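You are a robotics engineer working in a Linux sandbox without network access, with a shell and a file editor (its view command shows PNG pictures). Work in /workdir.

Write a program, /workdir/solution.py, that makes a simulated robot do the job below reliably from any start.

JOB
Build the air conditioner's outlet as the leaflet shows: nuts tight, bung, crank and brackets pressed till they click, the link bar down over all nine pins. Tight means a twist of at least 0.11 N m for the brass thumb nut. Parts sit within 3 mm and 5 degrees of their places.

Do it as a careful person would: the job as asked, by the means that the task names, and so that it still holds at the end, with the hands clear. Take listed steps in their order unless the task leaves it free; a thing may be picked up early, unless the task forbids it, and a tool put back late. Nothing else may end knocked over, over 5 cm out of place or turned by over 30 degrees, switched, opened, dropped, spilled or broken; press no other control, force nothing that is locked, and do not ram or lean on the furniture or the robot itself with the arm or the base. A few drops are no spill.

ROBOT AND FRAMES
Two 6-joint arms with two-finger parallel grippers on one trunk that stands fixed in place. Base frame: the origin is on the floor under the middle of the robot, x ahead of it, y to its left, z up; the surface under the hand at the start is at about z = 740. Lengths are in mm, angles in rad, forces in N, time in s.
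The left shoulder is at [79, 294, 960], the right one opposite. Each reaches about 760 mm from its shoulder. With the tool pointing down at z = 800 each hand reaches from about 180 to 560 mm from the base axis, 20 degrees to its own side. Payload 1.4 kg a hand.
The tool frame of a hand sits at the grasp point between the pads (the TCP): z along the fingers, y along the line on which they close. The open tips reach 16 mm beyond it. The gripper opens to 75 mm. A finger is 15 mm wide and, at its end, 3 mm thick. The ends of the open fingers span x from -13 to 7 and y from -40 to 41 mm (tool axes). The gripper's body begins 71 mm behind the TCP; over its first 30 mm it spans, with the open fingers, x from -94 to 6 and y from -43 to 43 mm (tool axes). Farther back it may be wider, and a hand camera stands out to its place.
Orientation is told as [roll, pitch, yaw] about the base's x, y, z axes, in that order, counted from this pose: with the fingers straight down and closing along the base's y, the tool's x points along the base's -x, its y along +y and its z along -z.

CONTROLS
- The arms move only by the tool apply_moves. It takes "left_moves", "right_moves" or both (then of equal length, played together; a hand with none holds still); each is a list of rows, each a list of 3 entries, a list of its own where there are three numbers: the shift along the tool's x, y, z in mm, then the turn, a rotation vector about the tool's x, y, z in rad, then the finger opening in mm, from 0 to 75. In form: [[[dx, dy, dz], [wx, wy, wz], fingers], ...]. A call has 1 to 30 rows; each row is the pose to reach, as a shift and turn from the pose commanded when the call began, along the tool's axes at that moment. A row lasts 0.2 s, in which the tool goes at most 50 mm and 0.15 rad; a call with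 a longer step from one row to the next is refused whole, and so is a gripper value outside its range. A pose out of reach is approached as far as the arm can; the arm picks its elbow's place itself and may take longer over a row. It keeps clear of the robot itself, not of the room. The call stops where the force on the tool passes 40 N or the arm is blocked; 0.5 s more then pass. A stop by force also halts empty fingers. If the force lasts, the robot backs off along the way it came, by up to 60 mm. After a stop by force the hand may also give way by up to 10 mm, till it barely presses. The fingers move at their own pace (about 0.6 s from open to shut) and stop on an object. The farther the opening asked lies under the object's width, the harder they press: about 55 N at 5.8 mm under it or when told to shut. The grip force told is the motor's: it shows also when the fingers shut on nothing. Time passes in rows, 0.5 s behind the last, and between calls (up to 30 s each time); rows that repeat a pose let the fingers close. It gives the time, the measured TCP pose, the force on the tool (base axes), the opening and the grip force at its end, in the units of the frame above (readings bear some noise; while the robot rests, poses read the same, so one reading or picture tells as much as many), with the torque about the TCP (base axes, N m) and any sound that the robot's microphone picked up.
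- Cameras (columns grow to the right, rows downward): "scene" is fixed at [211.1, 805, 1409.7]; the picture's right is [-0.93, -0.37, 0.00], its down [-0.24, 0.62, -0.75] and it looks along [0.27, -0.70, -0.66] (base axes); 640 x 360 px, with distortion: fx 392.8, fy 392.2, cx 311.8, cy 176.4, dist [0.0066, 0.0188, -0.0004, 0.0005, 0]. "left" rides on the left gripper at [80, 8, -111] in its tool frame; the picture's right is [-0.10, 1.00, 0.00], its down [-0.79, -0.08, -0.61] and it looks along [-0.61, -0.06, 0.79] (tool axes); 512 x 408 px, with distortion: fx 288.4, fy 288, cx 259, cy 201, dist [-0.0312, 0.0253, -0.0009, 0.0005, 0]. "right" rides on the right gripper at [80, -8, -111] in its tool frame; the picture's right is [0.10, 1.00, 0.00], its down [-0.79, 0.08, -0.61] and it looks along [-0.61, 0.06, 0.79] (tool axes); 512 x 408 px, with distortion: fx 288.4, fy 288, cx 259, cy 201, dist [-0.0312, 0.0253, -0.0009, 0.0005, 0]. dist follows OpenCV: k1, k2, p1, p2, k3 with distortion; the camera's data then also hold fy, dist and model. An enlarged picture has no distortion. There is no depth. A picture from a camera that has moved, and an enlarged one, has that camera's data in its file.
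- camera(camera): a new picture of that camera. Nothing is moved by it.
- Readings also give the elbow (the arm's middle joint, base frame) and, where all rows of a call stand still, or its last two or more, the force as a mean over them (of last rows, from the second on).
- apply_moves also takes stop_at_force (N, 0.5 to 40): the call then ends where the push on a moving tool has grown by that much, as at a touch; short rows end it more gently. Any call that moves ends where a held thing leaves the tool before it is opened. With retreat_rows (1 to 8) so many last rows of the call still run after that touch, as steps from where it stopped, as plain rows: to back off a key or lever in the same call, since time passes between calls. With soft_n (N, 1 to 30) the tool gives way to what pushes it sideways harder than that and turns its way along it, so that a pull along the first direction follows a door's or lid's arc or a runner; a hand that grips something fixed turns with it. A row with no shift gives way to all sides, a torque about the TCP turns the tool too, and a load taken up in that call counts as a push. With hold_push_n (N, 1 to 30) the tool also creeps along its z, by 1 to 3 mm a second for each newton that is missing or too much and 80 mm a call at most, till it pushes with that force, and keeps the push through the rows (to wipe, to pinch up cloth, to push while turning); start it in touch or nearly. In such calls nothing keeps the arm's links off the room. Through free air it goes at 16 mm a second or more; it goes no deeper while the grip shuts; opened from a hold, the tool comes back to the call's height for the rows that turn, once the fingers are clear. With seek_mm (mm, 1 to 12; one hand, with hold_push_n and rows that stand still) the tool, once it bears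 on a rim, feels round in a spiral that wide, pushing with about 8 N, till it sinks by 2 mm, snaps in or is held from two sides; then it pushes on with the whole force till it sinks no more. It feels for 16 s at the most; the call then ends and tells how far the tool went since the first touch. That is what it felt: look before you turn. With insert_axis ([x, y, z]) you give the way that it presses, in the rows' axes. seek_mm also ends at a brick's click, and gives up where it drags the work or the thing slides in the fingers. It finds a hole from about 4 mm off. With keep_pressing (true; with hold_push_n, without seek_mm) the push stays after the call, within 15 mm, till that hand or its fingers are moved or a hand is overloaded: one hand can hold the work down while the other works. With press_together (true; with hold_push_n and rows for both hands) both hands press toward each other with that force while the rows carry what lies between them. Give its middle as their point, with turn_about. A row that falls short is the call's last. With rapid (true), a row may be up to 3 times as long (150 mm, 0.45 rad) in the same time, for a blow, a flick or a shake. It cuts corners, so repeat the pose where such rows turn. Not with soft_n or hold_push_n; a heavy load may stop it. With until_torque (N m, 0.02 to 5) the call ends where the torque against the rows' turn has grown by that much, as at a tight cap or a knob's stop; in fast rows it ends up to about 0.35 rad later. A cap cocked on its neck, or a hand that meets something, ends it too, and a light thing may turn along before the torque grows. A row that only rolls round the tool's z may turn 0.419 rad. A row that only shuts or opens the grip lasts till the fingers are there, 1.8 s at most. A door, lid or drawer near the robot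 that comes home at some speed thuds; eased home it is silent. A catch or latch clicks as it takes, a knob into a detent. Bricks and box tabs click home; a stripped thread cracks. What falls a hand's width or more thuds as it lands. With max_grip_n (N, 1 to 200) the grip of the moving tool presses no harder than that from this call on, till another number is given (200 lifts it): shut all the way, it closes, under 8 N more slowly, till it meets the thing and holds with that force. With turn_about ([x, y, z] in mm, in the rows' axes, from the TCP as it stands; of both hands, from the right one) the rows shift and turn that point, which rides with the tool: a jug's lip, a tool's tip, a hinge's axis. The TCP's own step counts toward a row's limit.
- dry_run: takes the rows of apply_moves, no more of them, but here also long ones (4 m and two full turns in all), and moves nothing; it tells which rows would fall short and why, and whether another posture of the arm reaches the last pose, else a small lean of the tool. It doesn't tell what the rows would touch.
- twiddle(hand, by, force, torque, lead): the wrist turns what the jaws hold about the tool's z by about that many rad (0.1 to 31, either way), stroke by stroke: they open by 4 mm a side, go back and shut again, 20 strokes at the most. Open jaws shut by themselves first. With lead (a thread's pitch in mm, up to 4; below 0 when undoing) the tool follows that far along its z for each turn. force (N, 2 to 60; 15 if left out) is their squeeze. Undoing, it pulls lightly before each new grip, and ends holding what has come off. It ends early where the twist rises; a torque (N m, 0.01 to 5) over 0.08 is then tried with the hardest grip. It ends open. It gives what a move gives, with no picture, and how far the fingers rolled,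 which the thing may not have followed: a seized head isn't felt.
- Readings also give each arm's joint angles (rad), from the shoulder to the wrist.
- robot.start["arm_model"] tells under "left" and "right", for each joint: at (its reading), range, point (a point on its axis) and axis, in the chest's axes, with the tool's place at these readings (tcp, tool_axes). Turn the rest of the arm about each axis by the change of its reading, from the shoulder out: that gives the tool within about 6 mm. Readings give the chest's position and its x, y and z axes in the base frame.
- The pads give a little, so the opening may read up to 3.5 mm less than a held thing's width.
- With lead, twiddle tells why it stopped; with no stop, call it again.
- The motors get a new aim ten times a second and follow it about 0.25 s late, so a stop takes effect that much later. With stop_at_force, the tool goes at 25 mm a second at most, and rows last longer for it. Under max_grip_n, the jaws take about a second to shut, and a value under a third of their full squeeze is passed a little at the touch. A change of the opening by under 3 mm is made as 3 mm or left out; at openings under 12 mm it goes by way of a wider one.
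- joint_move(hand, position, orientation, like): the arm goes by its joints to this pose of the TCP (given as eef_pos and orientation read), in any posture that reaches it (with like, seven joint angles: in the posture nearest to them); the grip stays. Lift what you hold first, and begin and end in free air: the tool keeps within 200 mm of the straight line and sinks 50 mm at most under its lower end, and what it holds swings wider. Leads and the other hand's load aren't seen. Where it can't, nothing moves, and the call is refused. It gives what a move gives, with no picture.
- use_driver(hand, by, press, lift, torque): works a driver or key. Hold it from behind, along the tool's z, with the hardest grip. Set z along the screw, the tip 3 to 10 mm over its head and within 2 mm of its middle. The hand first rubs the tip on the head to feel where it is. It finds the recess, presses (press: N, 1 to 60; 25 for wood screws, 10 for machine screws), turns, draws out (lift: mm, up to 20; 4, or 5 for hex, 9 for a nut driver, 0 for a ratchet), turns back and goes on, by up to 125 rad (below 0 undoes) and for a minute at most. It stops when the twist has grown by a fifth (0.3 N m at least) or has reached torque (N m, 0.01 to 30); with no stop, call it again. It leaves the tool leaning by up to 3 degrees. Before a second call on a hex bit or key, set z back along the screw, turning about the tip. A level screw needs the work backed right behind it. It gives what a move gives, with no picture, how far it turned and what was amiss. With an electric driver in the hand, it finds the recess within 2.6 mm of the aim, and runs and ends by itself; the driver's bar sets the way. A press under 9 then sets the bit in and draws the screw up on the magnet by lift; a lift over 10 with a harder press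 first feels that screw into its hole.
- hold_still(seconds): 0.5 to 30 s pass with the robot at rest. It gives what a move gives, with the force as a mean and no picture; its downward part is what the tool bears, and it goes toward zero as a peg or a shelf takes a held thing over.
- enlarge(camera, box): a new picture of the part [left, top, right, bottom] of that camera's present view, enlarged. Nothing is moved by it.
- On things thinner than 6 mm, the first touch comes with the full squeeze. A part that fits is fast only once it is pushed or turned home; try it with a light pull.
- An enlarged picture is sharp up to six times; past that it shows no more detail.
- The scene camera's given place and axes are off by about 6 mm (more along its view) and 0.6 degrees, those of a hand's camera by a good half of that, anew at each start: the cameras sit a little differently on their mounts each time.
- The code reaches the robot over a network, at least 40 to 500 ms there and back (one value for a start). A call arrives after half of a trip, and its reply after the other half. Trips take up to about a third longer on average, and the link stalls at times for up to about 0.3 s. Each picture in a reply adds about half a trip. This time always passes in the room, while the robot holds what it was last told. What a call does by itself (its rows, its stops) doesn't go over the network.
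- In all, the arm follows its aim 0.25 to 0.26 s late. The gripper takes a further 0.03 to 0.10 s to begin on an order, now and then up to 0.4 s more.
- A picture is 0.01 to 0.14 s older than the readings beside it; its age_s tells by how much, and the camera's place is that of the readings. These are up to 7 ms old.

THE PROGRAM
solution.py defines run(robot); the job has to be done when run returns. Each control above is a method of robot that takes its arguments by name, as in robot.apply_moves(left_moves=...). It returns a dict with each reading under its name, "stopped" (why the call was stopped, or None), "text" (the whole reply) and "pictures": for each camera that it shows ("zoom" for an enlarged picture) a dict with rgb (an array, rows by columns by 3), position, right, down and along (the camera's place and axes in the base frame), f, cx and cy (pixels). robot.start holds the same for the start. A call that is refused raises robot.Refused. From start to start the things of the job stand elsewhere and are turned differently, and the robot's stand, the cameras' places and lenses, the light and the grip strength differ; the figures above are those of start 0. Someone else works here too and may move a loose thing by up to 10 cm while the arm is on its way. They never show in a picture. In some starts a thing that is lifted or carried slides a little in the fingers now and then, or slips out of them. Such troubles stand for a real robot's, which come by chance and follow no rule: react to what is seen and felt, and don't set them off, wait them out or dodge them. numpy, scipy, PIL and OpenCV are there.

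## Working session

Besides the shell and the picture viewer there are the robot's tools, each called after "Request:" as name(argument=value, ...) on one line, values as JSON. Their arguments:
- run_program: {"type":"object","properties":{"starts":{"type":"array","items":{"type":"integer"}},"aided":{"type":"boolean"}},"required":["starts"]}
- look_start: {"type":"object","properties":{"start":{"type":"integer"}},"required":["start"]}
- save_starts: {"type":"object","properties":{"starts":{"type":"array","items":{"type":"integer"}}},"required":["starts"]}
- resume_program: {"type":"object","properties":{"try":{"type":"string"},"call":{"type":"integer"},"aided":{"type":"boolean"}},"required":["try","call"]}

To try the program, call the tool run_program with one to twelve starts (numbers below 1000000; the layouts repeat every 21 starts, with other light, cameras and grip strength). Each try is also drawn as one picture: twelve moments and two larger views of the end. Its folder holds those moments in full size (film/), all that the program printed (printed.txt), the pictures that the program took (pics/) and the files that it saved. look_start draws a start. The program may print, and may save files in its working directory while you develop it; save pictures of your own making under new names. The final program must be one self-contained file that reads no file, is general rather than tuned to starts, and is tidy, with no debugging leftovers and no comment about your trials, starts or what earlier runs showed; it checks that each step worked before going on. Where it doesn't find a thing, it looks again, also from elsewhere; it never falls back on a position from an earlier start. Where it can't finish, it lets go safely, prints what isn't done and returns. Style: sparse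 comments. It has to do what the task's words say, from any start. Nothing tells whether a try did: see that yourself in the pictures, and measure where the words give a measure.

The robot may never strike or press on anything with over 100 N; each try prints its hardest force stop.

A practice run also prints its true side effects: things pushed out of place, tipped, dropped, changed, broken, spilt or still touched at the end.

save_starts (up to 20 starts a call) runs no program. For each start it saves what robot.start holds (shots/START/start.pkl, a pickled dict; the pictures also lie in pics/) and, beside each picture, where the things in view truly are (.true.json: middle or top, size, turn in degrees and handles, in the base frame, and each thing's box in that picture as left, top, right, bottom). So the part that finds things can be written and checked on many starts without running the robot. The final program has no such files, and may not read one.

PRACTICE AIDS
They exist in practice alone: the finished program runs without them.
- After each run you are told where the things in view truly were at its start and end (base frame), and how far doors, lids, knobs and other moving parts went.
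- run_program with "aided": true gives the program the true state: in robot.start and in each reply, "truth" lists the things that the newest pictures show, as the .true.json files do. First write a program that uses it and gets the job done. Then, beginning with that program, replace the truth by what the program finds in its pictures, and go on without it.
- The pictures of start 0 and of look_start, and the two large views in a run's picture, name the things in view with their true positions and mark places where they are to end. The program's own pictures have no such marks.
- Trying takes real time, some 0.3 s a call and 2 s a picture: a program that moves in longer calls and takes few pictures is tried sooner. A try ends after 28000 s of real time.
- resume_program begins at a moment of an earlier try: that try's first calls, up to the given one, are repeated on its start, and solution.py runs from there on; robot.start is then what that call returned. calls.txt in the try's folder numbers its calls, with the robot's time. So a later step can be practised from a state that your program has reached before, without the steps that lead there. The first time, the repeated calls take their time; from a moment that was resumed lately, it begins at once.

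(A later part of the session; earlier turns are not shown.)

```bash
cd /workdir && cat src/job.py
```

```text
# ---------------------------------------------------------------- the job

PARKED = ((220, 500, 990), 30)
FINGER_VIEWS = (((420, 100, 900), -10, 10), ((400, 200, 900), -30, 10), ((440, 40, 900), -20, 20))
SURVEY = (((400, 150, 980), -10, 10), ((480, 40, 1000), -50, 20, 20), ((450, 250, 1000), -60, 10, 10),
          ((400, 170, 990), -80, -10, 10), ((310, 240, 990), -40), ((215, 200, 980), -90),
          ((420, 440, 1010), -80, -20, 10), ((460, 390, 990), 110, -10, -10), ((370, 320, 980), 120, 0, -10),
          ((215, 330, 980), 90))
CLICKING = (BUNG, CRANK, BRACKET)
SNAP_TRAVEL = 3.0
NUDGES = ((0, 0), (0, 0), (0.7, 0), (-0.7, 0), (0, 0.7), (0, -0.7), (0, 0), (0.9, 0.9), (-0.9, -0.9), (0.9, -0.9), (-0.9, 0.9))
SWIRL = np.vstack([circle(1.2, 8), np.zeros((3, 2))])
AXES = np.vstack([np.eye(3), -np.eye(3)])
Task = collections.namedtuple('Task', 'kind seat entry')
TASKS = [Task(kind, seat, entry) for kind, seats, entry in STEPS for seat in seats]


class Trouble(Exception):
    """Something didn't go as it was meant to."""


def mirrored(hand, p, yaw, pitch=0, roll=0):
    s = SIDE[hand]
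    return aimed((p[0], p[1] * s, p[2]), yaw * s, pitch, roll * s)


def surroundings(kind, T, margin):
    box = np.stack(np.meshgrid(*zip(kind.low - margin, kind.high + margin)), -1).reshape(-1, 3)
    return apply(T, box)


def misfit(kind, T, goal):
    """How far the part's foot lies beside its goal and over it, each at worst."""
    foot = level(oblong(kind.low[0], kind.high[0], kind.low[1], kind.high[1]) * (1 if kind in (BAR, LOUVRE) else 0.5), 0)
    d = apply(T, foot) - apply(goal, foot)
    return np.hypot(d[:, 0], d[:, 1]).max(), d[:, 2].max()


def in_place(kind, T, seat):
    d = inv(seat) @ T
    yaw = wrap(heading(d) / DEG, kind.turn) if kind.turn else 0
    beside, over = misfit(kind, d, rot_z(heading(d) - yaw * DEG))
    return beside < 2.7 and over < 2.5 + LEFT_AT[NUT] * (kind is NUT) and abs(yaw) < 4 and tilt(d) < 4.5 * DEG


class Job:
    def __init__(self, robot):
        self.belief = Belief(robot.start)
        self.scene = Scene(self.belief)
        self.planner = Planner(self.scene)
        self.arms = {hand: Arm(robot, hand, self.belief) for hand in SIDE}
        self.busy = sorted(SIDE, key=lambda hand: abs(self.arms[hand].read[1, 3]))

    # ------------------------------------------------------------ getting about

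    def use(self, hand):
        """That arm, with the other one out of its way."""
        for other in [h for h in self.busy if h != hand]:
            self.travel(self.arms[other], mirrored(other, *PARKED), 75)
            self.busy.remove(other)
        self.busy = [hand] * (hand is not None)
        return self.arms.get(hand)

    def travel(self, arm, T, opening=None):
        for _ in range(3):
            way = self.planner.way(arm, T, opening or 0)
            if arm.swing(way[:-1]) and arm.swing(way[-1:], 4, opening):
                return arm.trim()
            if arm.held:
                self.check_load(arm)
        raise Trouble('the arm was stopped on its way')

    def go(self, arm, T, step, stir=0, **how):
        if not arm.line(T, step, stir, **how):
            if arm.held:
                self.check_load(arm)
            raise Trouble('the arm was stopped')

    def hover(self, arm, T, step=6, **how):
        self.go(arm, T, step, 6, **how)
        if arm.force[2] < 4:
            arm.trim()

    def hit(self, arm, T):
        """Brings the tool to T, and rather a little too low than too high."""
        lower = 0.0
        for _ in range(4):
            miss = (arm.pose() - T)[:3, 3]
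            if np.hypot(*miss[:2]) < 0.9 and -1.5 < miss[2] < 0.4 + lower / 2:
                return
            lower = np.clip(lower + 0.6 * miss[2], 0, 1.5)
            self.go(arm, raised(T, -lower), 2, 5)

    # ------------------------------------------------------------ looking

    def calibrate(self, arm):
        for view in FINGER_VIEWS:
            self.travel(arm, mirrored(arm.hand, *view), 75)
            views = [arm.look()] + [arm.look(apply(arm.pose(), [(0, y, 4)]), 4) for y in (-38, 38)]
            if self.belief.match_fingers(arm.hand, views):
                return
        raise Trouble('the fingers do not show in their camera')

    def survey(self, first=False):
        views = []
        for hand in sorted(SIDE, key=lambda h: h not in self.busy):
            arm = self.use(hand)
            if first:
                self.calibrate(arm)
            for view in SURVEY:
                self.travel(arm, mirrored(hand, *view), 75)
                views.append(arm.look())
        self.scene.study(views)
        if self.scene.base is None:
            raise Trouble('the base was not found')

    def approach(self, hand, p, which=0):
        """Brings a camera, if it can be that hand's, close to p."""
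        for hand in sorted(SIDE, key=lambda h: h != hand):
            Ts = self.planner.vantages(hand, p)
            if len(Ts):
                arm = self.use(hand)
                self.travel(arm, Ts[min(which * 7, len(Ts) - 1)], 75)
                return arm
        raise Trouble('no camera gets near enough')

    def sight(self, arm, board):
        """Makes sure of where the base or a block lies, which a touch or a passer-by may have moved."""
        view = arm.look()
        for spread in ((1.5, 1.5, 0, 0, 0, 0.5), (8, 8, 0, 0, 0, 3)):
            self.belief.loosen(board, spread)
            if self.scene.see(view, board, 0.65).good:
                return
        for view in SURVEY[:4]:
            self.travel(arm, mirrored(arm.hand, *view))
            view = arm.look()
            if self.scene.find_large(board.kind, [view], 0.6) and self.scene.see(view, board, 0.65).good:
                break
        raise Trouble('the %s does not lie as it did' % board.kind.name)

    def inspect(self, thing, hand):
        """Makes sure where and how a loose part lies."""
        kind = thing.kind
        for which in range(2):
            arm = self.approach(hand, thing.middle(), which)
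            view = arm.look()
            self.scene.review(view)
            if thing not in self.scene.things:
                break
            if kind in SMALL:
                view = arm.look(thing.middle() + (kind.radius + 18) * AXES, 4)
            if thing.lodged or kind not in SMALL:
                self.belief.loosen(thing, (3, 3, 1, 1, 1, 4) if kind in SMALL else (4, 4, 1, 0.5, 0.3, 1))
                if self.scene.see(view, thing, 0.7).good:
                    return
            if kind in SMALL and self.scene.examine(view, thing):
                return
        self.scene.mistaken.append((kind, thing.middle()))
        self.scene.forget(thing)
        raise Trouble('the %s is not where it seemed to be' % kind.name)

    def search(self, kind, near):
        """Looks for a missing part, first around the given places."""
        for p in near:
            if not self.scene.loose(kind):
                view = self.approach(nearest_hand(p), p, 3).look()
                self.scene.review(view)
                if kind not in SMALL:
                    self.scene.find_large(kind, [view], 0.7)
        if not self.scene.loose(kind):
            self.survey()

    def check_load(self, arm, view=None):
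        """Sees how the part sits in the fingers now."""
        thing = arm.held
        view = view or arm.look(surroundings(thing.kind, arm.pose() @ thing.T, 8))
        for spread in ((0.15, 0.05, 0.15, 0.1, 0.4, 0.1), (3, 0.3, 3, 1, 8, 1)):
            self.belief.loosen(thing, spread, np.zeros(3))
            found = self.scene.see(view, thing, 0.6)
            if found.good:
                return
        if abs(arm.width - arm.grip_width) > 0.8 or found.score < 0.35:
            raise Trouble('the %s has left the fingers' % thing.kind.name)

    def read_seat(self, arm, thing, guess):
        """Where the part sits on the base as this camera sees it, or None if it doesn't show there."""
        base, kind = self.scene.base, thing.kind
        self.sight(arm, base)
        view = arm.look(surroundings(kind, base.T @ guess, 16), 4)
        self.scene.see(view, base, 0.6)
        spread = (1.5, 1.5, 3, 1.5, 1.5, 4 if kind.turn else 0.1) if kind in SMALL else (1.5, 1.5, 3, 2, 0.8, 0.4)
        self.belief.put(thing, base.T @ guess, spread, base.T)
        return inv(base.T) @ thing.T if self.scene.see(view, thing, 0.65).good else None

    def measure(self, hand, thing, guess):
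        p = apply(self.scene.base.T @ guess, thing.kind.middle)
        for which in range(-1 if hand in self.busy and self.arms[hand].sees(p) else 0, 2):
            sits = self.read_seat(self.arms[hand] if which < 0 else self.approach(hand, p, which), thing, guess)
            if sits is not None:
                return sits

    # ------------------------------------------------------------ picking and placing

    def pick(self, arm, thing, leg):
        kind, grip = thing.kind, thing.T @ leg.G
        opening = self.planner.opening(thing, grip, leg.first_clear)
        clear = apply(thing.T, kind.shape.corners)[:, 2].max() - apply(grip, CLOUD)[:, 2].min() + 5
        self.travel(arm, raised(grip, clear + 25), min(leg.width + 40, 75))
        for rise in (clear, 0):
            found = self.scene.see(arm.look(surroundings(kind, thing.T, 15), 4), thing)
            if found.shown and not found.good:
                raise Trouble('the %s does not lie as it did' % kind.name)
            if rise:
                self.hover(arm, raised(thing.T @ leg.G, rise), 12, opening=opening)
        self.go(arm, thing.T @ leg.G, 5, 6)
        self.scene.see(arm.look(surroundings(kind, thing.T, 8)), thing)
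        self.hit(arm, thing.T @ leg.G)
        self.belief.reframe(thing, arm.hand, arm.q, arm.pose(), True)
        arm.held, thing.lodged = thing, False
        arm.fingers(0, max_grip_n=200)
        arm.grip_width = arm.width
        centre = apply(thing.T, leg.centre)
        thing.T = shift(y=-centre[1]) @ thing.T
        self.belief.loosen(thing, (0.4, 0.2, 0.4, 1, 2, 1.5), centre)
        if not -3.6 < arm.width - leg.width < 1.5:
            raise Trouble('the fingers did not close on the %s' % kind.name)
        start = arm.pose()
        self.go(arm, raised(start, 14), 3.5)
        self.go(arm, raised(start, 40), 13, 2)
        self.check_load(arm)

    def release(self, arm, clear):
        thing, T = arm.held, arm.pose()
        self.belief.reframe(thing, arm.hand, arm.q, T, False)
        self.belief.loosen(thing, (1, 1, 2, 2, 2, 2 * bool(thing.kind.turn)))
        arm.held = None
        arm.fingers(self.planner.opening(thing, T, clear), 2)
        arm.line(raised(T, 35), 7, 2)

    def watch(self, arm, anchor, goal):
        """One picture of the held part together with where it is to go."""
        thing = arm.held
        view = arm.look(np.vstack([surroundings(thing.kind, T, 14) for T in (arm.pose() @ thing.T, goal)]), 3.5)
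        if anchor:
            self.scene.see(view, anchor, 0.6)
        self.check_load(arm, view)

    def place(self, arm, site, onto):
        """Lowers the held part onto the site, or into it."""
        thing, kind, entry = arm.held, arm.held.kind, site.entry
        seated = site.anchor is self.scene.base
        last = SNAP_TRAVEL if seated and kind in CLICKING else LEFT_AT[kind] - 0.7 if seated else 0.3

        def goal(rise=0.0, nudge=(0, 0), roll=0.0):
            return self.planner.world(site) @ shift(*nudge, rise) @ rot_x(roll * DEG) @ onto

        def aim(*how):
            return goal(*how) @ inv(thing.T)

        def is_in():
            with self.belief.trial():
                self.belief.loosen(site.anchor, (2, 2, 3, 1, 1, 1), goal()[:3, 3])
                self.watch(arm, site.anchor, goal())
                return misfit(kind, arm.pose() @ thing.T, goal())[1] < entry - 2.2

        self.travel(arm, raised(aim(), entry + 25))
        if site.anchor:
            self.sight(arm, site.anchor)
        self.watch(arm, site.anchor, goal())
        if not entry:
            self.hover(arm, raised(aim(), 4), 8)
            return arm.line(raised(aim(), -0.7), 1.5, 3)
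        for nudge in NUDGES:
            # The louvre's stubs are square: it goes in one edge first, and is slid against that side of the slots.
            start, roll = (np.add(nudge, (0, 1.3)), 8.0) if kind is LOUVRE else (nudge, 0.0)
            for _ in range(3):
                self.hover(arm, aim(entry + 3, start, roll))
                self.watch(arm, site.anchor, goal())
                if misfit(kind, arm.pose() @ thing.T, goal(entry + 3, start, roll))[0] < (0.7 if kind in SMALL else 1.2):
                    break
            arm.line(aim(entry - 4, start, roll), 1.5, 3)
            if kind is LOUVRE:
                arm.line(aim(entry - 4.5, (0, -2), roll), 0.7)
                arm.line(aim(entry - 7, (0, -0.5), roll / 2), 1, 3)
            done = is_in()
            if not done:
                arm.play([arm.aim(aim(entry - 4.5 - i / 4, xy + nudge, roll / 2)) for i, xy in enumerate(SWIRL)])
                done = is_in()
            if done:
                return arm.line(aim(last), 2, 3)
            self.go(arm, aim(entry + 6), 3, 1)
            self.sight(arm, site.anchor)
        raise Trouble('the %s does not go in' % kind.name)

    def carry(self, thing, leg):
        """One pick and place. A part that can't be placed goes back to where it was."""
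        arm, home = self.use(leg.hand), self.planner.home(thing)
        clear = leg.first_clear
        try:
            self.pick(arm, thing, leg)
            try:
                arm.clicked = False
                self.place(arm, leg.site, leg.onto)
            except Trouble:
                self.check_load(arm)
                self.place(arm, home, np.eye(4))
                raise
            clear, thing.lodged = leg.last_clear, leg.site.entry > 0
            if thing.kind in CLICKING and leg.site.anchor is self.scene.base:
                arm.press((arm.pose() @ thing.T)[:3, 3], 45, SNAP_TRAVEL + 1)
                thing.fast = arm.clicked
        finally:
            if arm.held:
                self.release(arm, clear)

    # ------------------------------------------------------------ nuts

    def tighten(self, nut, seat):
        base = self.scene.base
        plan = self.planner.stroke(nut, apply(base.T @ seat, (0, 0, 9.8)))
        if plan is None:
            raise Trouble('there is no room to turn the nut')
        hand, pitch, pad, first, last = plan
        arm, height = self.use(hand), (nut.seat - seat)[2, 3]

        def stud():
            return apply(base.T @ seat, (0, 0, 0))[:2]

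        def grip(yaw, at, lower=0.0):
            return aimed((*at, TABLE + seat[2, 3] + height + 9.8 - lower), yaw, pitch) @ pose(-pad)

        def sweep(a, b, step):
            return np.linspace(a, b, math.ceil(abs(a - b) / step) + 1)[1:]

        def sight():
            nonlocal height
            sits = self.read_seat(arm, nut, raised(seat, height))
            self.belief.forget(nut)
            if sits is not None:
                height = (sits - seat)[2, 3]
            nut.seat = raised(seat, height)

        self.travel(arm, raised(grip(first, stud()), 25), NUT_OPENING)
        sight()
        turned = 0.0
        while turned < 3600:
            self.hover(arm, grip(first, stud()), 5)
            sight()
            self.hit(arm, grip(first, stud()))
            arm.fingers(0, max_grip_n=20)
            at = stud()
            free = arm.play([arm.aim(grip(yaw, at, (first - yaw) / 360)) for yaw in sweep(first, last, 7)], until_torque=0.09)
            now = first - wrap(first - heading(arm.pose() @ DOWN) / DEG - 90, 360) - 90
            turned += first - now
            if not free and height < 1.8:
                arm.fingers(0, max_grip_n=200)
                rows = [joints(hand, arm.aim(grip(yaw, at))) for yaw in sweep(now, max(now - 60, last), 2.5)]
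                point = vec(*at, TABLE + seat[2, 3])
                rows = [forward(hand, q + 12 * min(i / 3, 1) * arm.leverage(q, point) * self.belief.flex(hand)) for i, q in enumerate(rows)]
                if rows and not arm.play(rows, until_torque=0.2):
                    arm.fingers(NUT_OPENING, 2, max_grip_n=200)
                    arm.line(raised(arm.pose(), 30), 8, 2)
                    sight()
                    nut.fast = True
                    return
                now = max(now - 60, last)
            height -= (first - now) / 360
            arm.fingers(NUT_OPENING)
            arm.play([arm.aim(grip(yaw, stud())) for yaw in sweep(now, first, 8)])
        raise Trouble('the nut does not come tight')

    # ------------------------------------------------------------ steps

    def occupant(self, task):
        return next((t for t in self.scene.all(task.kind) if t.seat is not None and gap(t.seat, task.seat)[0] < 12), None)

    def done(self, task):
        thing = self.occupant(task)
        return thing is not None and (thing.fast or task.kind not in CLICKING + (NUT,))

    def target(self, task):
        """The task's seat; the crank's follows the motor, which has some play on its studs."""
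        if task.kind is CRANK and self.scene.all(MOTOR)[0].seat is not None:
            motor = self.scene.all(MOTOR)[0]
            self.settle(nearest_hand(motor.middle()), motor, motor.seat, motor.seat)
            return shift(*motor.seat[:2, 3], task.seat[2, 3])
        return task.seat

    def settle(self, hand, thing, guess, seat):
        """Measures a part on the base, and counts it as fitted or as loose."""
        sits = self.measure(hand, thing, guess)
        thing.seat = sits if sits is not None and in_place(thing.kind, sits, seat) else None
        if thing.seat is None and (thing.fast or thing.kind is MOTOR and any(n.fast for n in self.scene.all(NUT))):
            thing.seat = guess if sits is None else sits
        if thing.seat is None:
            raise Trouble('the %s does not sit in its place' % thing.kind.name)
        self.belief.forget(thing)

    def choose(self, kind, goal):
        """The loose part that is easiest to bring there, and a hand to look at it."""
        options = []
        for thing in self.scene.loose(kind):
            leg = self.planner.leg(thing, goal, detours=False)
            far = gap(thing.T, self.planner.world(goal))[0]
            options.append(((leg.cost if leg else 50) + far / 500, thing, leg.hand if leg else nearest_hand(thing.middle())))
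        return min(options, key=lambda o: o[0])[1:]

    def fit(self, task):
        kind, thing, near = task.kind, None, []
        goal = Site(self.target(task), self.scene.base, task.entry, 0)
        spare = [t.seat for t in TASKS if t.kind is kind and t is not task and not self.occupant(t)]
        for _ in range(12):
            try:
                if kind is NUT and self.occupant(task):
                    self.tighten(self.occupant(task), task.seat)
                if self.done(task):
                    return True
                if thing not in self.scene.things:
                    self.search(kind, near)
                    if not self.scene.loose(kind):
                        break
                    thing, hand = self.choose(kind, goal)
                near = [thing.middle()]
                self.inspect(thing, hand)
                leg = self.planner.leg(thing, goal, spare)
                if leg is None:
                    raise Trouble('no grip reaches the %s and its place' % kind.name)
                hand = leg.hand
                try:
                    self.carry(thing, leg)
                finally:
                    near.insert(0, vec(*thing.middle()[:2], TABLE))
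                if leg.site is goal:
                    self.settle(hand, thing, raised(goal.T @ leg.onto, LEFT_AT[NUT] * (kind is NUT)), task.seat)
                    if kind in CLICKING and not thing.fast:
                        thing.seat = None
                        self.belief.put(thing, thing.T, (1, 1, 1, 1, 1, 1))
                        raise Trouble('the %s has not clicked' % kind.name)
            except Trouble as trouble:
                print('again:', trouble)
        return self.done(task)

    def run(self):
        self.use(None)
        self.survey(True)
        for task in TASKS:
            if not self.fit(task):
                print('not done:', task.kind.name)
        self.use(None)


def run(robot):
    Job(robot).run()
```

```bash
cd /workdir && cat src/kin.py src/arm.py
```

```text
import collections
import contextlib
import copy
import math
import numpy as np
import cv2
from scipy.spatial.transform import Rotation

DEG = math.pi / 180
TABLE = 740.0
MM_DEG = np.array([1, 1, 1, DEG, DEG, DEG])
UP = np.array([0.0, 0.0, 1.0])
SIDE = {'left': 1.0, 'right': -1.0}


# ---------------------------------------------------------------- poses

def vec(*a):
    return np.array(a, float)


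def unit(v):
    return v / max(np.linalg.norm(v), 1e-12)


def wrap(a, period=2 * math.pi):
    return (a + period / 2) % period - period / 2


def pose(p=(0, 0, 0), R=None):
    T = np.eye(4)
    T[:3, 3] = p
    if R is not None:
        T[:3, :3] = R
    return T


def shift(x=0.0, y=0.0, z=0.0):
    return pose((x, y, z))


def rot_x(a):
    c, s = math.cos(a), math.sin(a)
    return np.array([[1, 0, 0, 0], [0, c, -s, 0], [0, s, c, 0], [0, 0, 0, 1.0]])


def rot_y(a):
    c, s = math.cos(a), math.sin(a)
    return np.array([[c, 0, s, 0], [0, 1, 0, 0], [-s, 0, c, 0], [0, 0, 0, 1.0]])


def rot_z(a):
    c, s = math.cos(a), math.sin(a)
    return np.array([[c, -s, 0, 0], [s, c, 0, 0], [0, 0, 1, 0], [0, 0, 0, 1.0]])


def inv(T):
    return pose(-T[:3, :3].T @ T[:3, 3], T[:3, :3].T)


def apply(T, pts):
    return np.asarray(pts, float) @ T[:3, :3].T + T[:3, 3]


def exp(x):
    return pose(x[:3], cv2.Rodrigues(np.array(x[3:6], float))[0])


def log(T):
    return np.concatenate([T[:3, 3], Rotation.from_matrix(T[:3, :3]).as_rotvec()])


def gap(A, B):
    d = log(inv(A) @ B)
    return np.linalg.norm(d[:3]), np.linalg.norm(d[3:])


def heading(T):
    return math.atan2(T[1, 0], T[0, 0])


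def raised(T, dz):
    return shift(z=dz) @ T


def tilt(T):
    return math.acos(min(abs(T[2, 2]), 1))


DOWN = rot_y(math.pi)


def aimed(p, yaw=0.0, pitch=0.0, roll=0.0):
    """A tool pose, in degrees from pointing straight down; pitch lowers the camera's side."""
    return pose(p) @ rot_z(yaw * DEG) @ rot_y(-pitch * DEG) @ rot_x(roll * DEG) @ DOWN


# ---------------------------------------------------------------- kinematics

Q_LOW = vec(-2.58, -1.536, 0.24, -1.536, -1.536, -2.059)
Q_HIGH = vec(2.58, 2.059, 3.054, 1.536, 1.536, 2.059)
UPPER, FORE, BEND = 264.0, math.hypot(245, 60), math.atan2(60, 245)
LEAST_BEND = 0.2


def root(hand):
    return vec(60, 300 * SIDE[hand], 960)


def shoulder_distance(hand, p):
    return np.linalg.norm((p - root(hand))[:2])


def nearest_hand(p):
    return 'left' if p[1] > 0 else 'right'


def frames(hand, q):
    a = pose(root(hand)) @ rot_z(q[0])
    b = a @ shift(x=20) @ rot_y(q[1])
    c = b @ shift(z=UPPER) @ rot_y(q[2])
    d = c @ shift(-60, 0, 245) @ rot_y(q[3])
    e = d @ shift(z=74) @ rot_x(q[4])
    f = e @ rot_z(q[5])
    return a, b, c, d, e, f, f @ shift(44, 0, 166.3)


def forward(hand, q):
    return frames(hand, q)[-1]


def joints(hand, T):
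    """Joint angles that give the tool pose or poses T; where it is too far, the nearly stretched arm."""
    w = T[..., :3, 3] - 166.3 * T[..., :3, 2] - 44 * T[..., :3, 0] - root(hand)
    q1 = np.arctan2(w[..., 1], w[..., 0])
    c, s = np.cos(q1)[..., None], np.sin(q1)[..., None]
    ahead, aside, up = c * T[..., 0, :3] + s * T[..., 1, :3], c * T[..., 1, :3] - s * T[..., 0, :3], T[..., 2, :3]
    pitch = np.arctan2(ahead[..., 2], up[..., 2]) % (2 * math.pi)
    r = np.hypot(w[..., 0], w[..., 1]) - 20 - 74 * np.sin(pitch)
    z = w[..., 2] - 74 * np.cos(pitch)
    e = np.arccos(np.clip((r * r + z * z - UPPER ** 2 - FORE ** 2) / (2 * UPPER * FORE), -1, math.cos(LEAST_BEND)))
    q2 = np.arctan2(r, z) - np.arctan2(FORE * np.sin(e), UPPER + FORE * np.cos(e))
    return np.stack([q1, q2, e + BEND, pitch - q2 - e - BEND, -np.arcsin(np.clip(aside[..., 2], -1, 1)),
                     np.arctan2(aside[..., 0], aside[..., 1])], -1)


def slack(q):
    """How far (rad) a posture is from the nearest joint limit or the stretched arm."""
    room = np.minimum(q - Q_LOW, Q_HIGH - q)
    room[..., 2] = 0.5 * (room[..., 2] - LEAST_BEND)
    return room.min(-1)


def read_joints(hand, reply):
    a = reply[hand + '_joint angles']
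    s = -SIDE[hand]
    return vec(s * a[0], a[1], a[3], a[4], s * (a[5] - math.pi / 2), s * a[6])


def read_pose(hand, reply):
    R = Rotation.from_euler('xyz', reply[hand + '_orientation']).as_matrix()
    return pose(reply[hand + '_eef_pos'], R) @ DOWN


def camera_pose(picture):
    axes = np.array([picture['right'], picture['down'], picture['along']]).T
    return pose(picture['position'], Rotation.from_matrix(axes).as_matrix())


# ---------------------------------------------------------------- one arm

STIFFNESS = vec(300, 420, 380, 14, 13, 10.2)
SCATTER = np.diag((vec(0.6, 0.6, 0.9, 0.25, 0.25, 0.25) * MM_DEG) ** 2)


class Arm:
    """Moves one hand to true poses and takes its pictures."""

    def __init__(self, robot, hand, belief):
        self.robot, self.hand, self.belief = robot, hand, belief
        self.clicked = False
        self.note(robot.start)
        self.sent, self.doubt = self.read, 2 * SCATTER
        self.opening = 75.0
        self.held = None

    def note(self, reply):
        self.reply = reply
        self.clicked |= 'snap' in reply['text']
        self.read = read_pose(self.hand, reply)
        self.q = read_joints(self.hand, reply)
        self.width = reply[self.hand + '_opening']
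        self.force = vec(*reply[self.hand + '_force'])

    def pose(self):
        return self.read @ self.belief.error(self.hand, self.q)

    def aim(self, T):
        """The pose to command so that the hand truly comes to T."""
        q = self.q
        for _ in range(4):
            R = T @ inv(self.belief.error(self.hand, q))
            q = joints(self.hand, R)
        return R

    def play(self, poses, opening=None, **how):
        """Commands these poses, a row each; says whether the hand got through them."""
        if opening is not None:
            self.opening = float(min(max(opening, 0), 75))
        for chunk in (poses[i:i + 30] for i in range(0, len(poses), 30)):
            steps = [log(inv(self.sent) @ T) for T in chunk]
            for a, b in zip(steps, steps[1:]):
                turn = np.linalg.norm(b[3:])
                if turn > 2 and a[3:] @ b[3:] < 0:
                    b[3:] *= 1 - 2 * math.pi / turn
            rows = [[s[:3].tolist(), s[3:].tolist(), self.opening] for s in steps]
            self.note(self.robot.apply_moves(**{self.hand + '_moves': rows}, **how))
            if self.reply['stopped'] or 'out of reach' in self.reply['text']:
                self.sent, self.doubt = self.read, 4 * SCATTER
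                return not self.reply['stopped'] and gap(self.read, chunk[-1])[0] < 3
            J = carried(np.eye(3), self.sent[:3, 3], chunk[-1][:3, 3])
            self.sent, self.doubt = chunk[-1], J @ self.doubt @ J.T + 0.02 * SCATTER
        return True

    def trim(self):
        """Rows count from the last command, which isn't told; a hand at rest in free air shows it."""
        miss = np.concatenate([(self.read - self.sent)[:3, 3], log(self.read @ inv(self.sent))[3:]])
        gain = self.doubt @ np.linalg.inv(self.doubt + SCATTER)
        self.sent = about(self.sent[:3, 3], gain @ miss) @ self.sent
        self.doubt = self.doubt - gain @ self.doubt

    def stir(self, T, rows):
        """Rows that barely move: the motors close in on their aim only while it changes."""
        return [raised(T, 0.1 * (i % 2)) for i in range(rows, 0, -1)][1:] + [T] if rows else []

    def line(self, T, step=25.0, stir=0, opening=None, **how):
        A, B = self.sent, self.aim(T)
        d = log(inv(A) @ B)
        n = int(max(np.linalg.norm(d[:3]) / step, np.linalg.norm(d[3:]) / min(0.13, step / 150))) + 1
        return self.play([A @ exp(d * (i + 1) / n) for i in range(n)] + self.stir(B, stir), opening, **how)

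    def swing(self, qs, stir=0, opening=None):
        """Goes by the joints through the postures qs."""
        poses, qa = [], joints(self.hand, self.sent)
        for qb in qs:
            far, turn = np.max([gap(forward(self.hand, qa + (qb - qa) * t), forward(self.hand, qa + (qb - qa) * (t + 0.1)))
                                for t in np.arange(10) / 10], 0)
            n = int(max(far / 4.0, turn / 0.0135)) + 1
            poses += [forward(self.hand, qa + (qb - qa) * (i + 1) / n) for i in range(n)]
            qa = qb
        return not poses or self.play(poses + self.stir(poses[-1], stir), opening)

    def fingers(self, opening, rows=1, **how):
        return self.play([self.sent] * rows, opening, **how)

    def leverage(self, q, point):
        """The joints' torques for a push of one newton straight down at the point."""
        _, points, axes = joint_lines(self.hand, q)
        return -np.cross(axes, point - points)[:, 2] / 1000

    def press(self, point, most, travel):
        """Pushes straight down at the point, ever harder, till a snap is heard. Joints and links give
        way aslant, so each joint is led on by as much as it will yield."""
        rest, flex = self.sent, self.belief.flex(self.hand)
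        torque = self.leverage(joints(self.hand, rest), point)
        local = apply(inv(self.pose()), point)
        drive, sunk, push = 0.0, 0.0, max(self.force[2], 0)

        def lean(wanted):
            nonlocal drive, push
            drive += 0.6 * (wanted - push)
            ok = self.swing([joints(self.hand, raised(rest, -sunk)) + torque * (drive / STIFFNESS + wanted * flex)])
            push = max(self.force[2], 0)
            return ok

        for _ in range(30):
            if self.clicked or push > most or not lean(push + 6):
                break
            true = forward(self.hand, joints(self.hand, self.read) - torque * push * flex)
            sunk = np.clip(apply(rest, local)[2] - apply(true, local)[2], 0, travel)
        if not self.reply['stopped']:
            for _ in range(6):
                if push > 3.5:
                    lean(max(push - 15, 0) * 0.8)

    def sees(self, p):
        local = apply(inv(self.pose() @ self.belief.mount(self.hand)), p)
        return 60 < local[2] < 260 and (np.abs(local[:2]) < vec(0.65, 0.5) * local[2]).all()

    def look(self, points=None, most=5.0):
        """A picture; with points, one enlarged as far as they all stay in it."""
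        zoom = 1.0
        if points is not None:
            local = apply(inv(self.pose() @ self.belief.mount(self.hand)), points)
            uv = np.clip(local[:, :2] / np.maximum(local[:, 2:], 20) * self.lens[0] + self.lens[1], 0, self.lens[2])
            zoom = min(most, (self.lens[2] / (np.ptp(uv, axis=0) + 1)).min())
        if zoom < 1.25:
            picture = self.robot.camera(camera=self.hand)['pictures'][self.hand]
        else:
            half = self.lens[2] / 2 / zoom
            middle = np.clip((uv.min(0) + uv.max(0)) / 2, half, self.lens[2] - half)
            box = np.concatenate([middle - half, middle + half]).tolist()
            picture = self.robot.enlarge(camera=self.hand, box=box)['pictures']['zoom']
        view = View(picture, self.belief.mount(self.hand))
        view.hand, view.q, view.opening, view.load = self.hand, self.q, self.width, self.held
        view.read = self.read = camera_pose(picture) @ inv(self.belief.told[self.hand])
        view.blocked = silhouette(gripper_solids(self.width), view, np.eye(4), 2 + zoom)
        self.belief.move_to(self.hand, self.q)
        view.T = self.belief.camera(view)
        return view

    @property
    def lens(self):
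        picture = self.robot.start['pictures'][self.hand]
        return picture['f'], vec(picture['cx'], picture['cy']), vec(*picture['rgb'].shape[1::-1])
```

```bash
cd /workdir && cat src/plan.py
```

```text
# ---------------------------------------------------------------- room for the gripper

def skin(rings, step):
    """Points on the sides of a solid."""
    pts = []
    for a, b in zip(rings, rings[1:]):
        for t in np.linspace(0, 1, int(np.linalg.norm(b - a, axis=1).max() / step) + 2):
            ring = a + (b - a) * t
            for p, q in zip(ring, np.roll(ring, -1, 0)):
                pts += list(np.linspace(p, q, int(np.linalg.norm(q - p) / step) + 1, endpoint=False))
    return np.array(pts)


def gripper_cloud():
    """Points on the shut gripper, the side that each opens to, and the grade of berth that it needs."""
    groups = [(skin(s, (4, 7, 12)[i % 3]), 1 - 2 * (i // 3), i % 3) for i, s in enumerate(finger_solids(0))]
    bulk = [block(-96, 8, -46, 46, -92, -52), block(-96, 8, -1, 1, -53, -52), block(-75, -13, -30, 30, -195, -92),
            [level(oblong(62, 86, -22, 22), -103), level(oblong(66, 98, -22, 22), -122), level(oblong(40, 80, -22, 22), -150)],
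            block(0, 60, -8, 8, -128, -116)]
    groups += [(skin(s, 15), 0, 2) for s in bulk]
    return (np.vstack([g[0] for g in groups]).astype(np.float32),
            *(np.concatenate([np.full(len(g[0]), g[k]) for g in groups]) for k in (1, 2)))


CLOUD, CLOUD_SIDE, CLOUD_GRADE = gripper_cloud()
BERTHS = ((1, 0.8), (3, 2.5), (6, 7), (14, 22), (26, 28))


class Relief:
    """The height of what stands at each place, grown by each berth (sideways, upwards)."""

    def __init__(self, things, low=(-100, -760), high=(1020, 820), floor=TABLE, extra=None):
        self.low = vec(*low)
        self.height = np.full(tuple(np.subtract(high, low)), floor, np.float32)
        for shape, T, grow in things:
            for rings, (normals, offsets) in zip(shape.solids, shape.hulls):
                normals = normals @ T[:3, :3].T
                self.add(apply(T, np.vstack(rings)), normals, offsets + normals @ T[:3, 3], grow)
            if shape is PARTS_BLOCK.shape:
                i, j = self.cells(apply(T, (*MOTOR_HOLE, 0)))
                cv2.circle(self.height, (int(j), int(i)), 14, TABLE + 4, -1)
        if extra is not None:
            self.height = np.maximum(self.height, extra(self))
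        grown, maps, last = self.height, [], 0
        for aside, above in BERTHS:
            grown, last = cv2.dilate(grown, disc(aside - last)), aside
            maps.append(grown + above)
        self.maps = np.array(maps)

    def add(self, corners, normals, offsets, grow):
        at = np.clip(np.floor(corners[:, :2].min(0) - self.low - grow - 1), 0, None).astype(int)
        to = np.clip(np.ceil(corners[:, :2].max(0) - self.low + grow + 2), 0, None).astype(int)
        part = self.height[at[0]:to[0], at[1]:to[1]]
        if part.size:
            mask = np.zeros(part.shape, np.uint8)
            cv2.fillConvexPoly(mask, cv2.convexHull(np.int32((corners[:, :2] - self.low - at)[:, ::-1] * 16)), 1, shift=4)
            top, roofs = np.full(part.shape, -1e4, np.float32), normals[:, 2] > 0.3
            planes = (offsets[roofs] - (np.argwhere(mask) + self.low + at) @ normals[roofs, :2].T) / normals[roofs, 2]
            top[mask > 0] = planes.min(1, initial=corners[:, 2].max())
            np.maximum(part, cv2.dilate(top, disc(grow)), part)

    def cells(self, pts):
        i = np.clip((pts[..., :2] - (self.low - 0.5).astype(np.float32)).astype(np.int32), 0, np.array(self.height.shape) - 1)
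        return i[..., 0], i[..., 1]

    def over(self, pts, grade):
        """How far the lowest of the points lies over its berth."""
        return (pts[..., 2] - self.maps[(grade,) + self.cells(pts)]).min(-1)

    def room(self, Ts, openings, more=0, least=0):
        """The same for the gripper at each of the tool poses."""
        out = np.zeros(len(Ts))
        grade = np.clip(CLOUD_GRADE + more, least, len(BERTHS) - 1)
        for i in range(0, len(Ts), 500):
            T = Ts[i:i + 500].astype(np.float32)
            half = (np.broadcast_to(openings, len(Ts))[i:i + 500, None, None] * CLOUD_SIDE[:, None] / 2).astype(np.float32)
            out[i:i + 500] = self.over(CLOUD @ T[:, :3, :3].transpose(0, 2, 1) + T[:, None, :3, 3] + half * T[:, None, :3, 1], grade)
        return out


# ---------------------------------------------------------------- grips

ALL_ROUND = range(0, 180, 15)
STANDING, LYING = np.eye(4), rot_y(math.pi / 2)
PADS = (((0, 0, 8.5), 0.0), ((1, 0, 12.5), 0.3), ((3, 0, 14), 0.8))
# Where a part can be held: the point between the pads, about how wide it is there,
# the headings of the closing line in the given axes, and a cost.
HOLDS = {
    BUNG: [((0, 0, 13), 17, STANDING, [90], 0)],
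    NUT: [((0, 0, 9.8), 19.8, STANDING, [90], 0)],
    MOTOR: [((0, 0, z), 28.2, STANDING, range(60, 121, 10), c) for z, c in ((11, 0), (15.5, 0.6))] +
           [((0, 0, 27.5), 5, STANDING, ALL_ROUND, 2)],
    CRANK: [((0, 0, z), 13, STANDING, (0, 30, 60, 84, 96, 120, 150), 0) for z in (13, 17, 21, 29)] + [((0, 0, 17.5), 35, LYING, [0], 2)] +
           [((x, 7.55, 32), 28.1, STANDING, [90], 1.2 + abs(x) / 3) for x in (-1, 0, 1)],
    BRACKET: [((x, 0, z), 30, STANDING, [90], abs(x) / 5) for x in (-2, 0, 2) for z in (19, 28)] +
             [((0, y, z), 11.8, STANDING, [0], c) for y, z, c in ((0, 18, 0), (10, 28, 0.5), (-10, 28, 0.5))] +
             [((x, y * s, z), w, LYING, [90 + a * s for a in angles], 2) for x in (-1.5, 1.5) for s in (1, -1)
              for y, z, w, angles in ((0, 22.6, 38.5, (30, 40)), (2.6, 18.2, 41.5, (53, 63)), (7, 17.5, 35, (90,)))],
    VANE: [((0, y, z), 2.3, STANDING, [0], abs(y) / 30) for y, z in ((2, 46), (-3, 42), (-8, 40), (-13, 38))] +
          [((0, 17, 61), 4.4, STANDING, ALL_ROUND, 1.2), ((0, -1.7, 34), 46.2, STANDING, [90], 2.5)],
    BAR: [((x, 0, z), w, STANDING, [a], c + abs(x) / 45) for x in (-111.5, -31.5, 48.5)
          for z, w, a, c in ((6, 13.9, 90, 0), (9, 23.4, 0, 0.6), (10, 23.4, 0, 1))],
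    LOUVRE: [((x, 0, 1), 42, STANDING, [90], abs(x) / 40) for x in range(-100, 101, 5)]}
SPARES = (14.0, 9.0, 6.0, 4.5)
NUT_OPENING = 29.0
# How far over its seat a part may be when the fingers open.
LEFT_AT = {BUNG: 0.0, MOTOR: 1.5, NUT: 5.0, CRANK: 0.0, VANE: 1.0, BAR: 1.0, BRACKET: 0.0, LOUVRE: 1.0}


class Grips:
    """Every way to hold a kind of part, as tool poses in the part's axes."""

    def __init__(self, kind):
        self.kind, self._clear = kind, {}
        rows = []
        for centre, nominal, axes, headings, cost in HOLDS[kind]:
            pts = kind.shape.points[np.linalg.norm(kind.shape.points - centre, axis=1) < 130]
            for yaw in [a - 90 + flip for a in headings for flip in (0, 180)[:2 if kind.turn == 360 else 1]]:
                for pitch in sorted({*range(-180, 180, 10), -135, -45, 45, 135}) if kind in SMALL else range(-50, 51, 5):
                    for pad, extra in PADS:
                        G = pose(centre) @ axes @ aimed((0, 0, 0), yaw, pitch) @ pose(-vec(*pad))
                        local = apply(inv(G), pts)
                        low, high = self.shut(local[np.abs(local[:, 1]) < nominal / 2 + 25])
                        if abs(high - low - nominal) < 1.2:
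                            G = G @ shift(y=(low + high) / 2)
                            span = 2 * np.abs(local[:, 1] - (low + high) / 2).max()
                            rows.append((G, high - low, span, apply(G, pad), cost + extra))
        self.G, self.width, self.span, self.centre, self.cost = map(np.array, zip(*rows))

    @staticmethod
    def shut(pts):
        """Where the two pads meet these points, if they do so well inside their rims and nothing else is met."""
        x, y, z = pts.T
        depth = (-54, -33, -11.4, 16)
        rim = np.minimum(np.minimum(16 - z, 7 - x), (x - np.interp(z, depth, (-96, -49, -26, -5.5))) * 0.8)
        pad = (rim > 1.2) & (z > -11)
        if not pad.any():
            return 0, 0
        low, high = y[pad].min(), y[pad].max()
        out = np.maximum(low - y, y - high)
        met = (rim > -0.6) & (z > -95) & (out > np.interp(z, (-50, -49, -33, -11.4), (-99, 3, 2, 0.5)))
        return (0, 0) if met.any() else (low, high)

    def clear(self, T):
        """For each grip, the width that the fingers must open past to come down over the part at T; inf if none will do."""
        key = tuple(np.round(T[2, :3], 2))
        if key not in self._clear:
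            R = pose(R=T[:3, :3])
            Ts, clear = R @ self.G, np.full(len(self.G), np.inf)
            own = Relief([(self.kind.shape, R, 0)], (-240, -240), (240, 240), -1000)
            for widths in (self.width, self.span):
                k = np.flatnonzero((Ts[:, 2, 2] < -0.3) & (np.abs(Ts[:, 2, 1]) < 0.3) & (clear == np.inf) & (widths < 62))
                k = k[own.room(Ts[k], widths[k] + SPARES[2]) > 0]
                clear[k] = widths[k]
            self._clear[key] = clear
        return self._clear[key]


def upright(kind, T):
    """A round part's pose, spun so that its x leans up as far as it can."""
    return T @ rot_z(math.atan2(T[2, 1], T[2, 0])) if kind.turn == 0 and abs(T[2, 2]) < 0.95 else T


def likenesses(kind):
    return [rot_z(a * DEG) for a in range(0, 360, kind.turn or 15)]


Site = collections.namedtuple('Site', 'T anchor entry cost')
Leg = collections.namedtuple('Leg', 'hand G width centre site onto cost first_clear last_clear')


class Planner:
    """Finds grips, places to change the grip at, and ways through the air."""

    def __init__(self, scene):
        self.scene, self.belief, self.grips = scene, scene.belief, {}
        feet = Shape([rod(64, 800, 1400, root(hand)[:2]) for hand in SIDE], step=500)
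        self.body = Relief([(BEAM, np.eye(4), 0), (feet, np.eye(4), 0)], high=(200, 820), floor=0)

    def relief(self, but=None):
        things = [(BEAM, np.eye(4), 0)]
        for t in sorted(self.scene.standing(but), key=lambda t: t.kind not in BOARDS):
            known = t.seat is not None or t in self.belief.things
            things.append((t.kind.shape, t.T, 8 if t.kind is LEAFLET else 0 if known else 4))
        return Relief(things, extra=self.strange)

    def spread(self, relief, grid):
        """A map on the scene's coarse grid, brought to the relief's."""
        M = np.array([[CELL, 0, GRID_Y[0] - relief.low[1]], [0, CELL, GRID_X[0] - relief.low[0]]])
        return cv2.warpAffine(grid.astype(np.uint8), M, relief.height.shape[::-1]) > 0

    def strange(self, relief):
        """Things that are no part of the job are given a hand's width."""
        return TABLE + np.float32(45) * self.spread(relief, self.scene.strange)

    def postures(self, hand, Ts):
        x = self.belief.x[self.belief.part(hand)]
        return joints(hand, inv(about(root(hand), x[Belief.ROOT])) @ Ts) - x[:6]

    def reach(self, hand, Ts, rise=45):
        return np.minimum(slack(self.postures(hand, Ts)), slack(self.postures(hand, raised(Ts, rise))))

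    def allowed(self, hand, Ts, openings):
        """Whether the robot, which goes by its own readings, takes these poses to be clear of its body."""
        ok = Ts[:, 0, 3] > 340
        k = np.flatnonzero(~ok)
        if len(k):
            read = np.array([forward(hand, q) for q in self.postures(hand, Ts[k])])
            ok[k] = self.body.room(read, np.broadcast_to(openings, len(Ts))[k], least=2) > 0
        return ok

    def price(self, relief, hand, Ts, widths, clears, weight=1.0):
        """What it costs to hold something with each of these tool poses; inf where it can't be done."""
        ease = self.reach(hand, Ts)
        cost = weight * (np.arccos(np.clip(-Ts[:, 2, 2], -1, 1)) / 0.75) ** 2 + 8 * np.maximum(0.16 - ease, 0)
        cost[ease < 0.045] = np.inf
        for openings, more, fine in ((clears + SPARES[3], 0, np.inf), (widths, 0, np.inf), (clears + SPARES[2], 0, 1.0),
                                     (clears + SPARES[0], 0, 0.5), (clears + SPARES[1], 1, 0.7)):
            k = np.flatnonzero(cost < np.inf)
            cost[k[relief.room(Ts[k], openings[k], more) < 0]] += fine
        k = np.flatnonzero(cost < np.inf)
        cost[k[~self.allowed(hand, Ts[k], clears[k] + SPARES[0])]] = np.inf
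        return cost

    def prices(self, relief, kind, T, only=None, weight=1.0):
        """For each hand and grip, the price with the part at T and which likeness of it has that."""
        grips, like = self.grips[kind], np.array(likenesses(kind))
        cost = np.full((len(SIDE), len(grips.G), len(like)), np.inf)
        clears = np.array([grips.clear(T @ S) for S in like]).T
        for h, hand in enumerate(SIDE):
            g, s = np.nonzero((clears < np.inf) & (True if only is None else only[h][:, None]))
            if len(g) and shoulder_distance(hand, T[:3, 3]) < 800:
                cost[h, g, s] = self.price(relief, hand, T @ like[s] @ grips.G[g], grips.width[g], clears[g, s], weight)
        return cost.min(2), cost.argmin(2)

    def opening(self, thing, T, clear):
        """How wide the fingers may open around the part with the tool at T."""
        relief = self.relief(thing)
        return min(clear + next((s for s in SPARES if relief.room(T[None], clear + s)[0] > 0), SPARES[-1]), 75)

    def way(self, arm, goal, opening):
        """Postures that lead up, across and down to the goal."""
        relief, hand, widest = self.relief(), arm.hand, max(opening, arm.width)

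        def room(Ts):
            over = relief.room(Ts, widest, 4)
            if arm.held:
                load = apply(arm.held.T, arm.held.kind.shape.points[::5])
                over = np.minimum(over, relief.over(load @ Ts[:, :3, :3].transpose(0, 2, 1) + Ts[:, None, :3, 3], 4))
            return over

        def within(q):
            return np.clip(q, Q_LOW + 0.035, Q_HIGH - 0.035)

        ends = np.array([arm.pose(), goal])
        up, down = ([within(joints(hand, arm.aim(raised(T, rise)))) for rise in np.linspace(0, need, math.ceil(need / 25) + 1)]
                    for T, need in zip(ends, np.clip(-room(ends), 0, 150)))
        best = None
        for back, out in ((0, 0), (0.1, 0), (0, 0.25), (0.2, 0), (0.1, 0.45), (0.35, 0), (0.3, 0.45), (0.5, 0)):
            across = within(np.linspace(up[-1], down[-1], 24) - vec(0, back, out, -out / 2, 0, 0))
            read = np.array([forward(hand, q) for q in across])
            true = read @ np.array([self.belief.error(hand, q) for q in across])
            worst = min(room(true).min() + 8, self.body.room(read, widest, least=2).min())
            if slack(across).min() > -0.01 and (best is None or worst > best[0]):
                best = worst, list(across[[0, -1]]) * bool(back + out)
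                if worst > 0:
                    break
        return up[1:] + (best[1] if best else []) + down[::-1]

    def vantages(self, hand, p):
        """Tool poses from which the camera has a close, free view of p, the best first."""
        relief, eye = self.relief(), self.belief.mount(hand)[:3, 3]
        rows = [(aimed(p, yaw, pitch) @ pose(-vec(*spot)), cost + abs(pitch - 15) / 40)
                for spot, cost in (((15, 0, 70), 0), ((20, 0, 130), 0.7), ((60, 0, 200), 1.8))
                for yaw in range(-180, 180, 20) for pitch in range(-20, 61, 10)]
        Ts, cost = map(np.array, zip(*rows))
        q = self.postures(hand, Ts)
        cost += 0.25 * np.abs(q[:, 5]) + 8 * np.maximum(0.2 - slack(q), 0)
        ok = slack(q) > 0.08
        ok[ok] = relief.room(Ts[ok], 75, 3) > 0
        ok[ok] = self.allowed(hand, Ts[ok], 85)
        rays = p + ((Ts[:, :3, :3] @ eye + Ts[:, :3, 3]) - p)[:, None] * np.linspace(0.2, 1, 25)[:, None]
        cost += 2 * (relief.over(rays, 3) < -22)
        return Ts[ok][np.argsort(cost[ok])]

    def touch(self, thing, point, opening):
        """The hand and the most upright tool pose that put the fingertips on the point."""
        relief = self.relief(thing)
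        yaws = range(-180, 180, 15) if not opening else [heading(thing.T) / DEG + a for a in (0, 180)]
        Ts = np.array([aimed(point, yaw, pitch) @ shift(-1 - pitch / 12, 0, -16) for yaw in yaws for pitch in range(-30, 51, 5)])
        cost = [self.price(relief, hand, Ts, *np.full((2, len(Ts)), opening)) for hand in SIDE]
        h, i = np.unravel_index(np.argmin(cost), np.shape(cost))
        return (list(SIDE)[h], Ts[i]) if cost[h][i] < np.inf else (None, None)

    def stroke(self, nut, centre):
        """The hand, pitch, pad point and the two yaws of the longest clockwise stroke about centre."""
        relief, yaws, best = self.relief(nut), np.arange(-360, 360, 5), (0, None)
        for hand in [h for h in SIDE if shoulder_distance(h, centre) < 760]:
            for pitch in range(0, 51, 5):
                for pad, extra in PADS:
                    Ts = np.array([aimed(centre, yaw, pitch) @ pose(-vec(*pad)) for yaw in yaws[:72]])
                    ok = self.reach(hand, Ts, 25) > 0.07
                    ok[ok] = relief.room(Ts[ok], NUT_OPENING) > 0
                    edges = np.flatnonzero(np.diff(np.concatenate([[0], ok, ok, [0]]))).reshape(-1, 2)
                    for first, end in edges:
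                        worth = min(yaws[end - 1] - yaws[first], 180) - 1.5 * pitch - 30 * extra + 200
                        if worth > best[0] and end - first > 5:
                            middle, half = (yaws[end - 1] + yaws[first]) / 2, min(yaws[end - 1] - yaws[first], 180) / 2
                            best = worth, (hand, pitch, vec(*pad), middle + half, middle - half)
        return best[1]

    def clearings(self, relief, radius):
        """Flat, free spots before each arm and between them."""
        height = relief.height
        edge = cv2.dilate(height, disc(1)) > cv2.erode(height, disc(1)) + 0.3
        fit_for = self.spread(relief, self.scene.bare) & (height == TABLE)
        for thing in self.scene.things:
            if thing.kind in BOARDS:
                fit_for |= np.abs(height - thing.T[2, 3] - BOARDS[thing.kind]) < 0.4
                for x, y, r, _ in HOLLOWS.get(thing.kind, ()):
                    i, j = relief.cells(apply(thing.T, (x, y, 0)))
                    edge[i - r:i + r, j - r:j + r] = True
        free = cv2.distanceTransform((fit_for & ~edge).astype(np.uint8), cv2.DIST_L2, 3)
        away = cv2.distanceTransform((height < TABLE + 24).astype(np.uint8), cv2.DIST_L2, 3)
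        cells = np.argwhere((free > radius)[::4, ::4]) * 4
        worth = np.minimum(free, radius + 15)[tuple(cells.T)] + 0.5 * np.minimum(away, 110)[tuple(cells.T)]
        spots = []
        for wish in [(x, y * s) for x, y in ((330, 300), (450, 300), (330, 70), (450, 70)) for s in (1, -1)] * bool(len(cells)):
            i, j = cells[(worth - 0.4 * np.linalg.norm(cells + relief.low - wish, axis=1)).argmax()]
            spot = vec(*(relief.low + (i, j)), height[i, j])
            spots += [spot] * all(np.linalg.norm(spot - s) > 40 for s in spots)
        return spots

    def sites(self, relief, thing, spare_seats):
        """Where the part could be set down to be taken anew."""
        kind, sites = thing.kind, []
        yaws = [rot_z(a * DEG) for a in range(0, 360, 30)]
        if kind is VANE:
            holes = [(b, shift(x, y, 5)) for b in self.scene.all(VANE_BLOCK) for x, y in VANE_NESTS]
            for anchor, at in holes + [(self.scene.base, seat) for seat in spare_seats]:
                sites += [Site(at @ yaw, anchor, 10, 0.5) for yaw in yaws]
        if kind is BRACKET:
            sites += [Site(shift(115, y, 4.7) @ rot_z(math.pi / 2), b, 10.3, 0.3) for b in self.scene.all(PARTS_BLOCK) for y in (-25, 25)]
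        rests = kind.rests[{CRANK: slice(1, 3), BRACKET: slice(1, 2), MOTOR: slice(1), BUNG: slice(2), NUT: slice(2)}.get(kind, slice(0))]
        level = pose(R=upright(kind, thing.T)[:3, :3])
        if kind in SMALL and level[2, 2] < 0.7 and all(np.linalg.norm(level[2, :3] - r[2, :3]) > 0.15 for r in rests):
            rests = rests + [kind.set_down(level)]
        for spot in self.clearings(relief, 0.6 * kind.radius + 4) if rests else ():
            for rest in rests:
                stands = rest[2, 2] > 0.7
                sites += [Site(pose(spot) @ yaw @ rest, None, 0, 0.5 if stands or kind.turn else 3)
                          for yaw in yaws[:(kind.turn // 30 or 1) if stands else None]]
        pts = kind.shape.points[::3]
        return [s for s in sites for p in [apply(self.world(s), pts)]
                if relief.over(p[p[:, 2] > p[:, 2].min() + s.entry + 3.5], 1) > 0]

    def home(self, thing):
        """The site at which the part lies now."""
        board = next((t for t, inside in self.scene.beneath(thing.middle()) if inside > 0), None)
        if board is None or board.kind is RACK:
            return Site(thing.T, None, 0, 0)
        depth = TABLE + BOARDS[board.kind] - apply(thing.T, thing.kind.shape.corners)[:, 2].min()
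        return Site(inv(board.T) @ thing.T, board, depth * (depth > 5 and thing.T[2, 2] > 0.98), 0)

    @staticmethod
    def world(site):
        return site.T if site.anchor is None else site.anchor.T @ site.T

    def leg(self, thing, goal, spare_seats=(), detours=True):
        """The first pick and place of the cheapest way to bring the part to the goal."""
        kind, relief = thing.kind, self.relief(thing)
        if kind not in self.grips:
            self.grips[kind] = Grips(kind)
        grips, like = self.grips[kind], likenesses(kind)
        now, end = upright(kind, thing.T), self.world(goal)
        first, first_like = self.prices(relief, kind, now)
        last, last_like = self.prices(relief, kind, raised(end, LEFT_AT[kind]), weight=2.0)
        carry = grips.cost + 2.5
        total, sites, there = [first + carry + last], [goal], [last_like]
        if total[0].min() > 9 and detours and first.min() < np.inf and last.min() < np.inf:
            between = self.sites(relief, thing, spare_seats)
            for only in (np.isfinite(first) | np.isfinite(last), None):
                if between and min(t.min() for t in total) > (9 if only is not None else 18):
                    cost, which = map(np.array, zip(*[self.prices(relief, kind, self.world(s), only) for s in between]))
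                    fee = np.array([s.cost + sum(gap(self.world(s), T)[0] for T in (now, end)) / 700 for s in between])[:, None, None]
                    onward = (cost + carry + last).min((1, 2), keepdims=True) + fee
                    for _ in range(2 * (only is None)):
                        onward = np.minimum(onward, (cost + carry + (cost + onward).min(0)).min((1, 2), keepdims=True) + fee)
                    total, sites, there = total + list(first + carry + cost + onward), sites + between, there + list(which)
        s, h, g = np.unravel_index(np.argmin(total), np.shape(total))
        if total[s][h, g] == np.inf:
            return None
        S, onto = inv(thing.T) @ now @ like[first_like[h, g]], like[there[s][h, g]]
        return Leg(list(SIDE)[h], S @ grips.G[g], grips.width[g], apply(S, grips.centre[g]), sites[s], onto @ inv(S),
                   total[s][h, g], grips.clear(thing.T @ S)[g], grips.clear(self.world(sites[s]) @ onto)[g])
```

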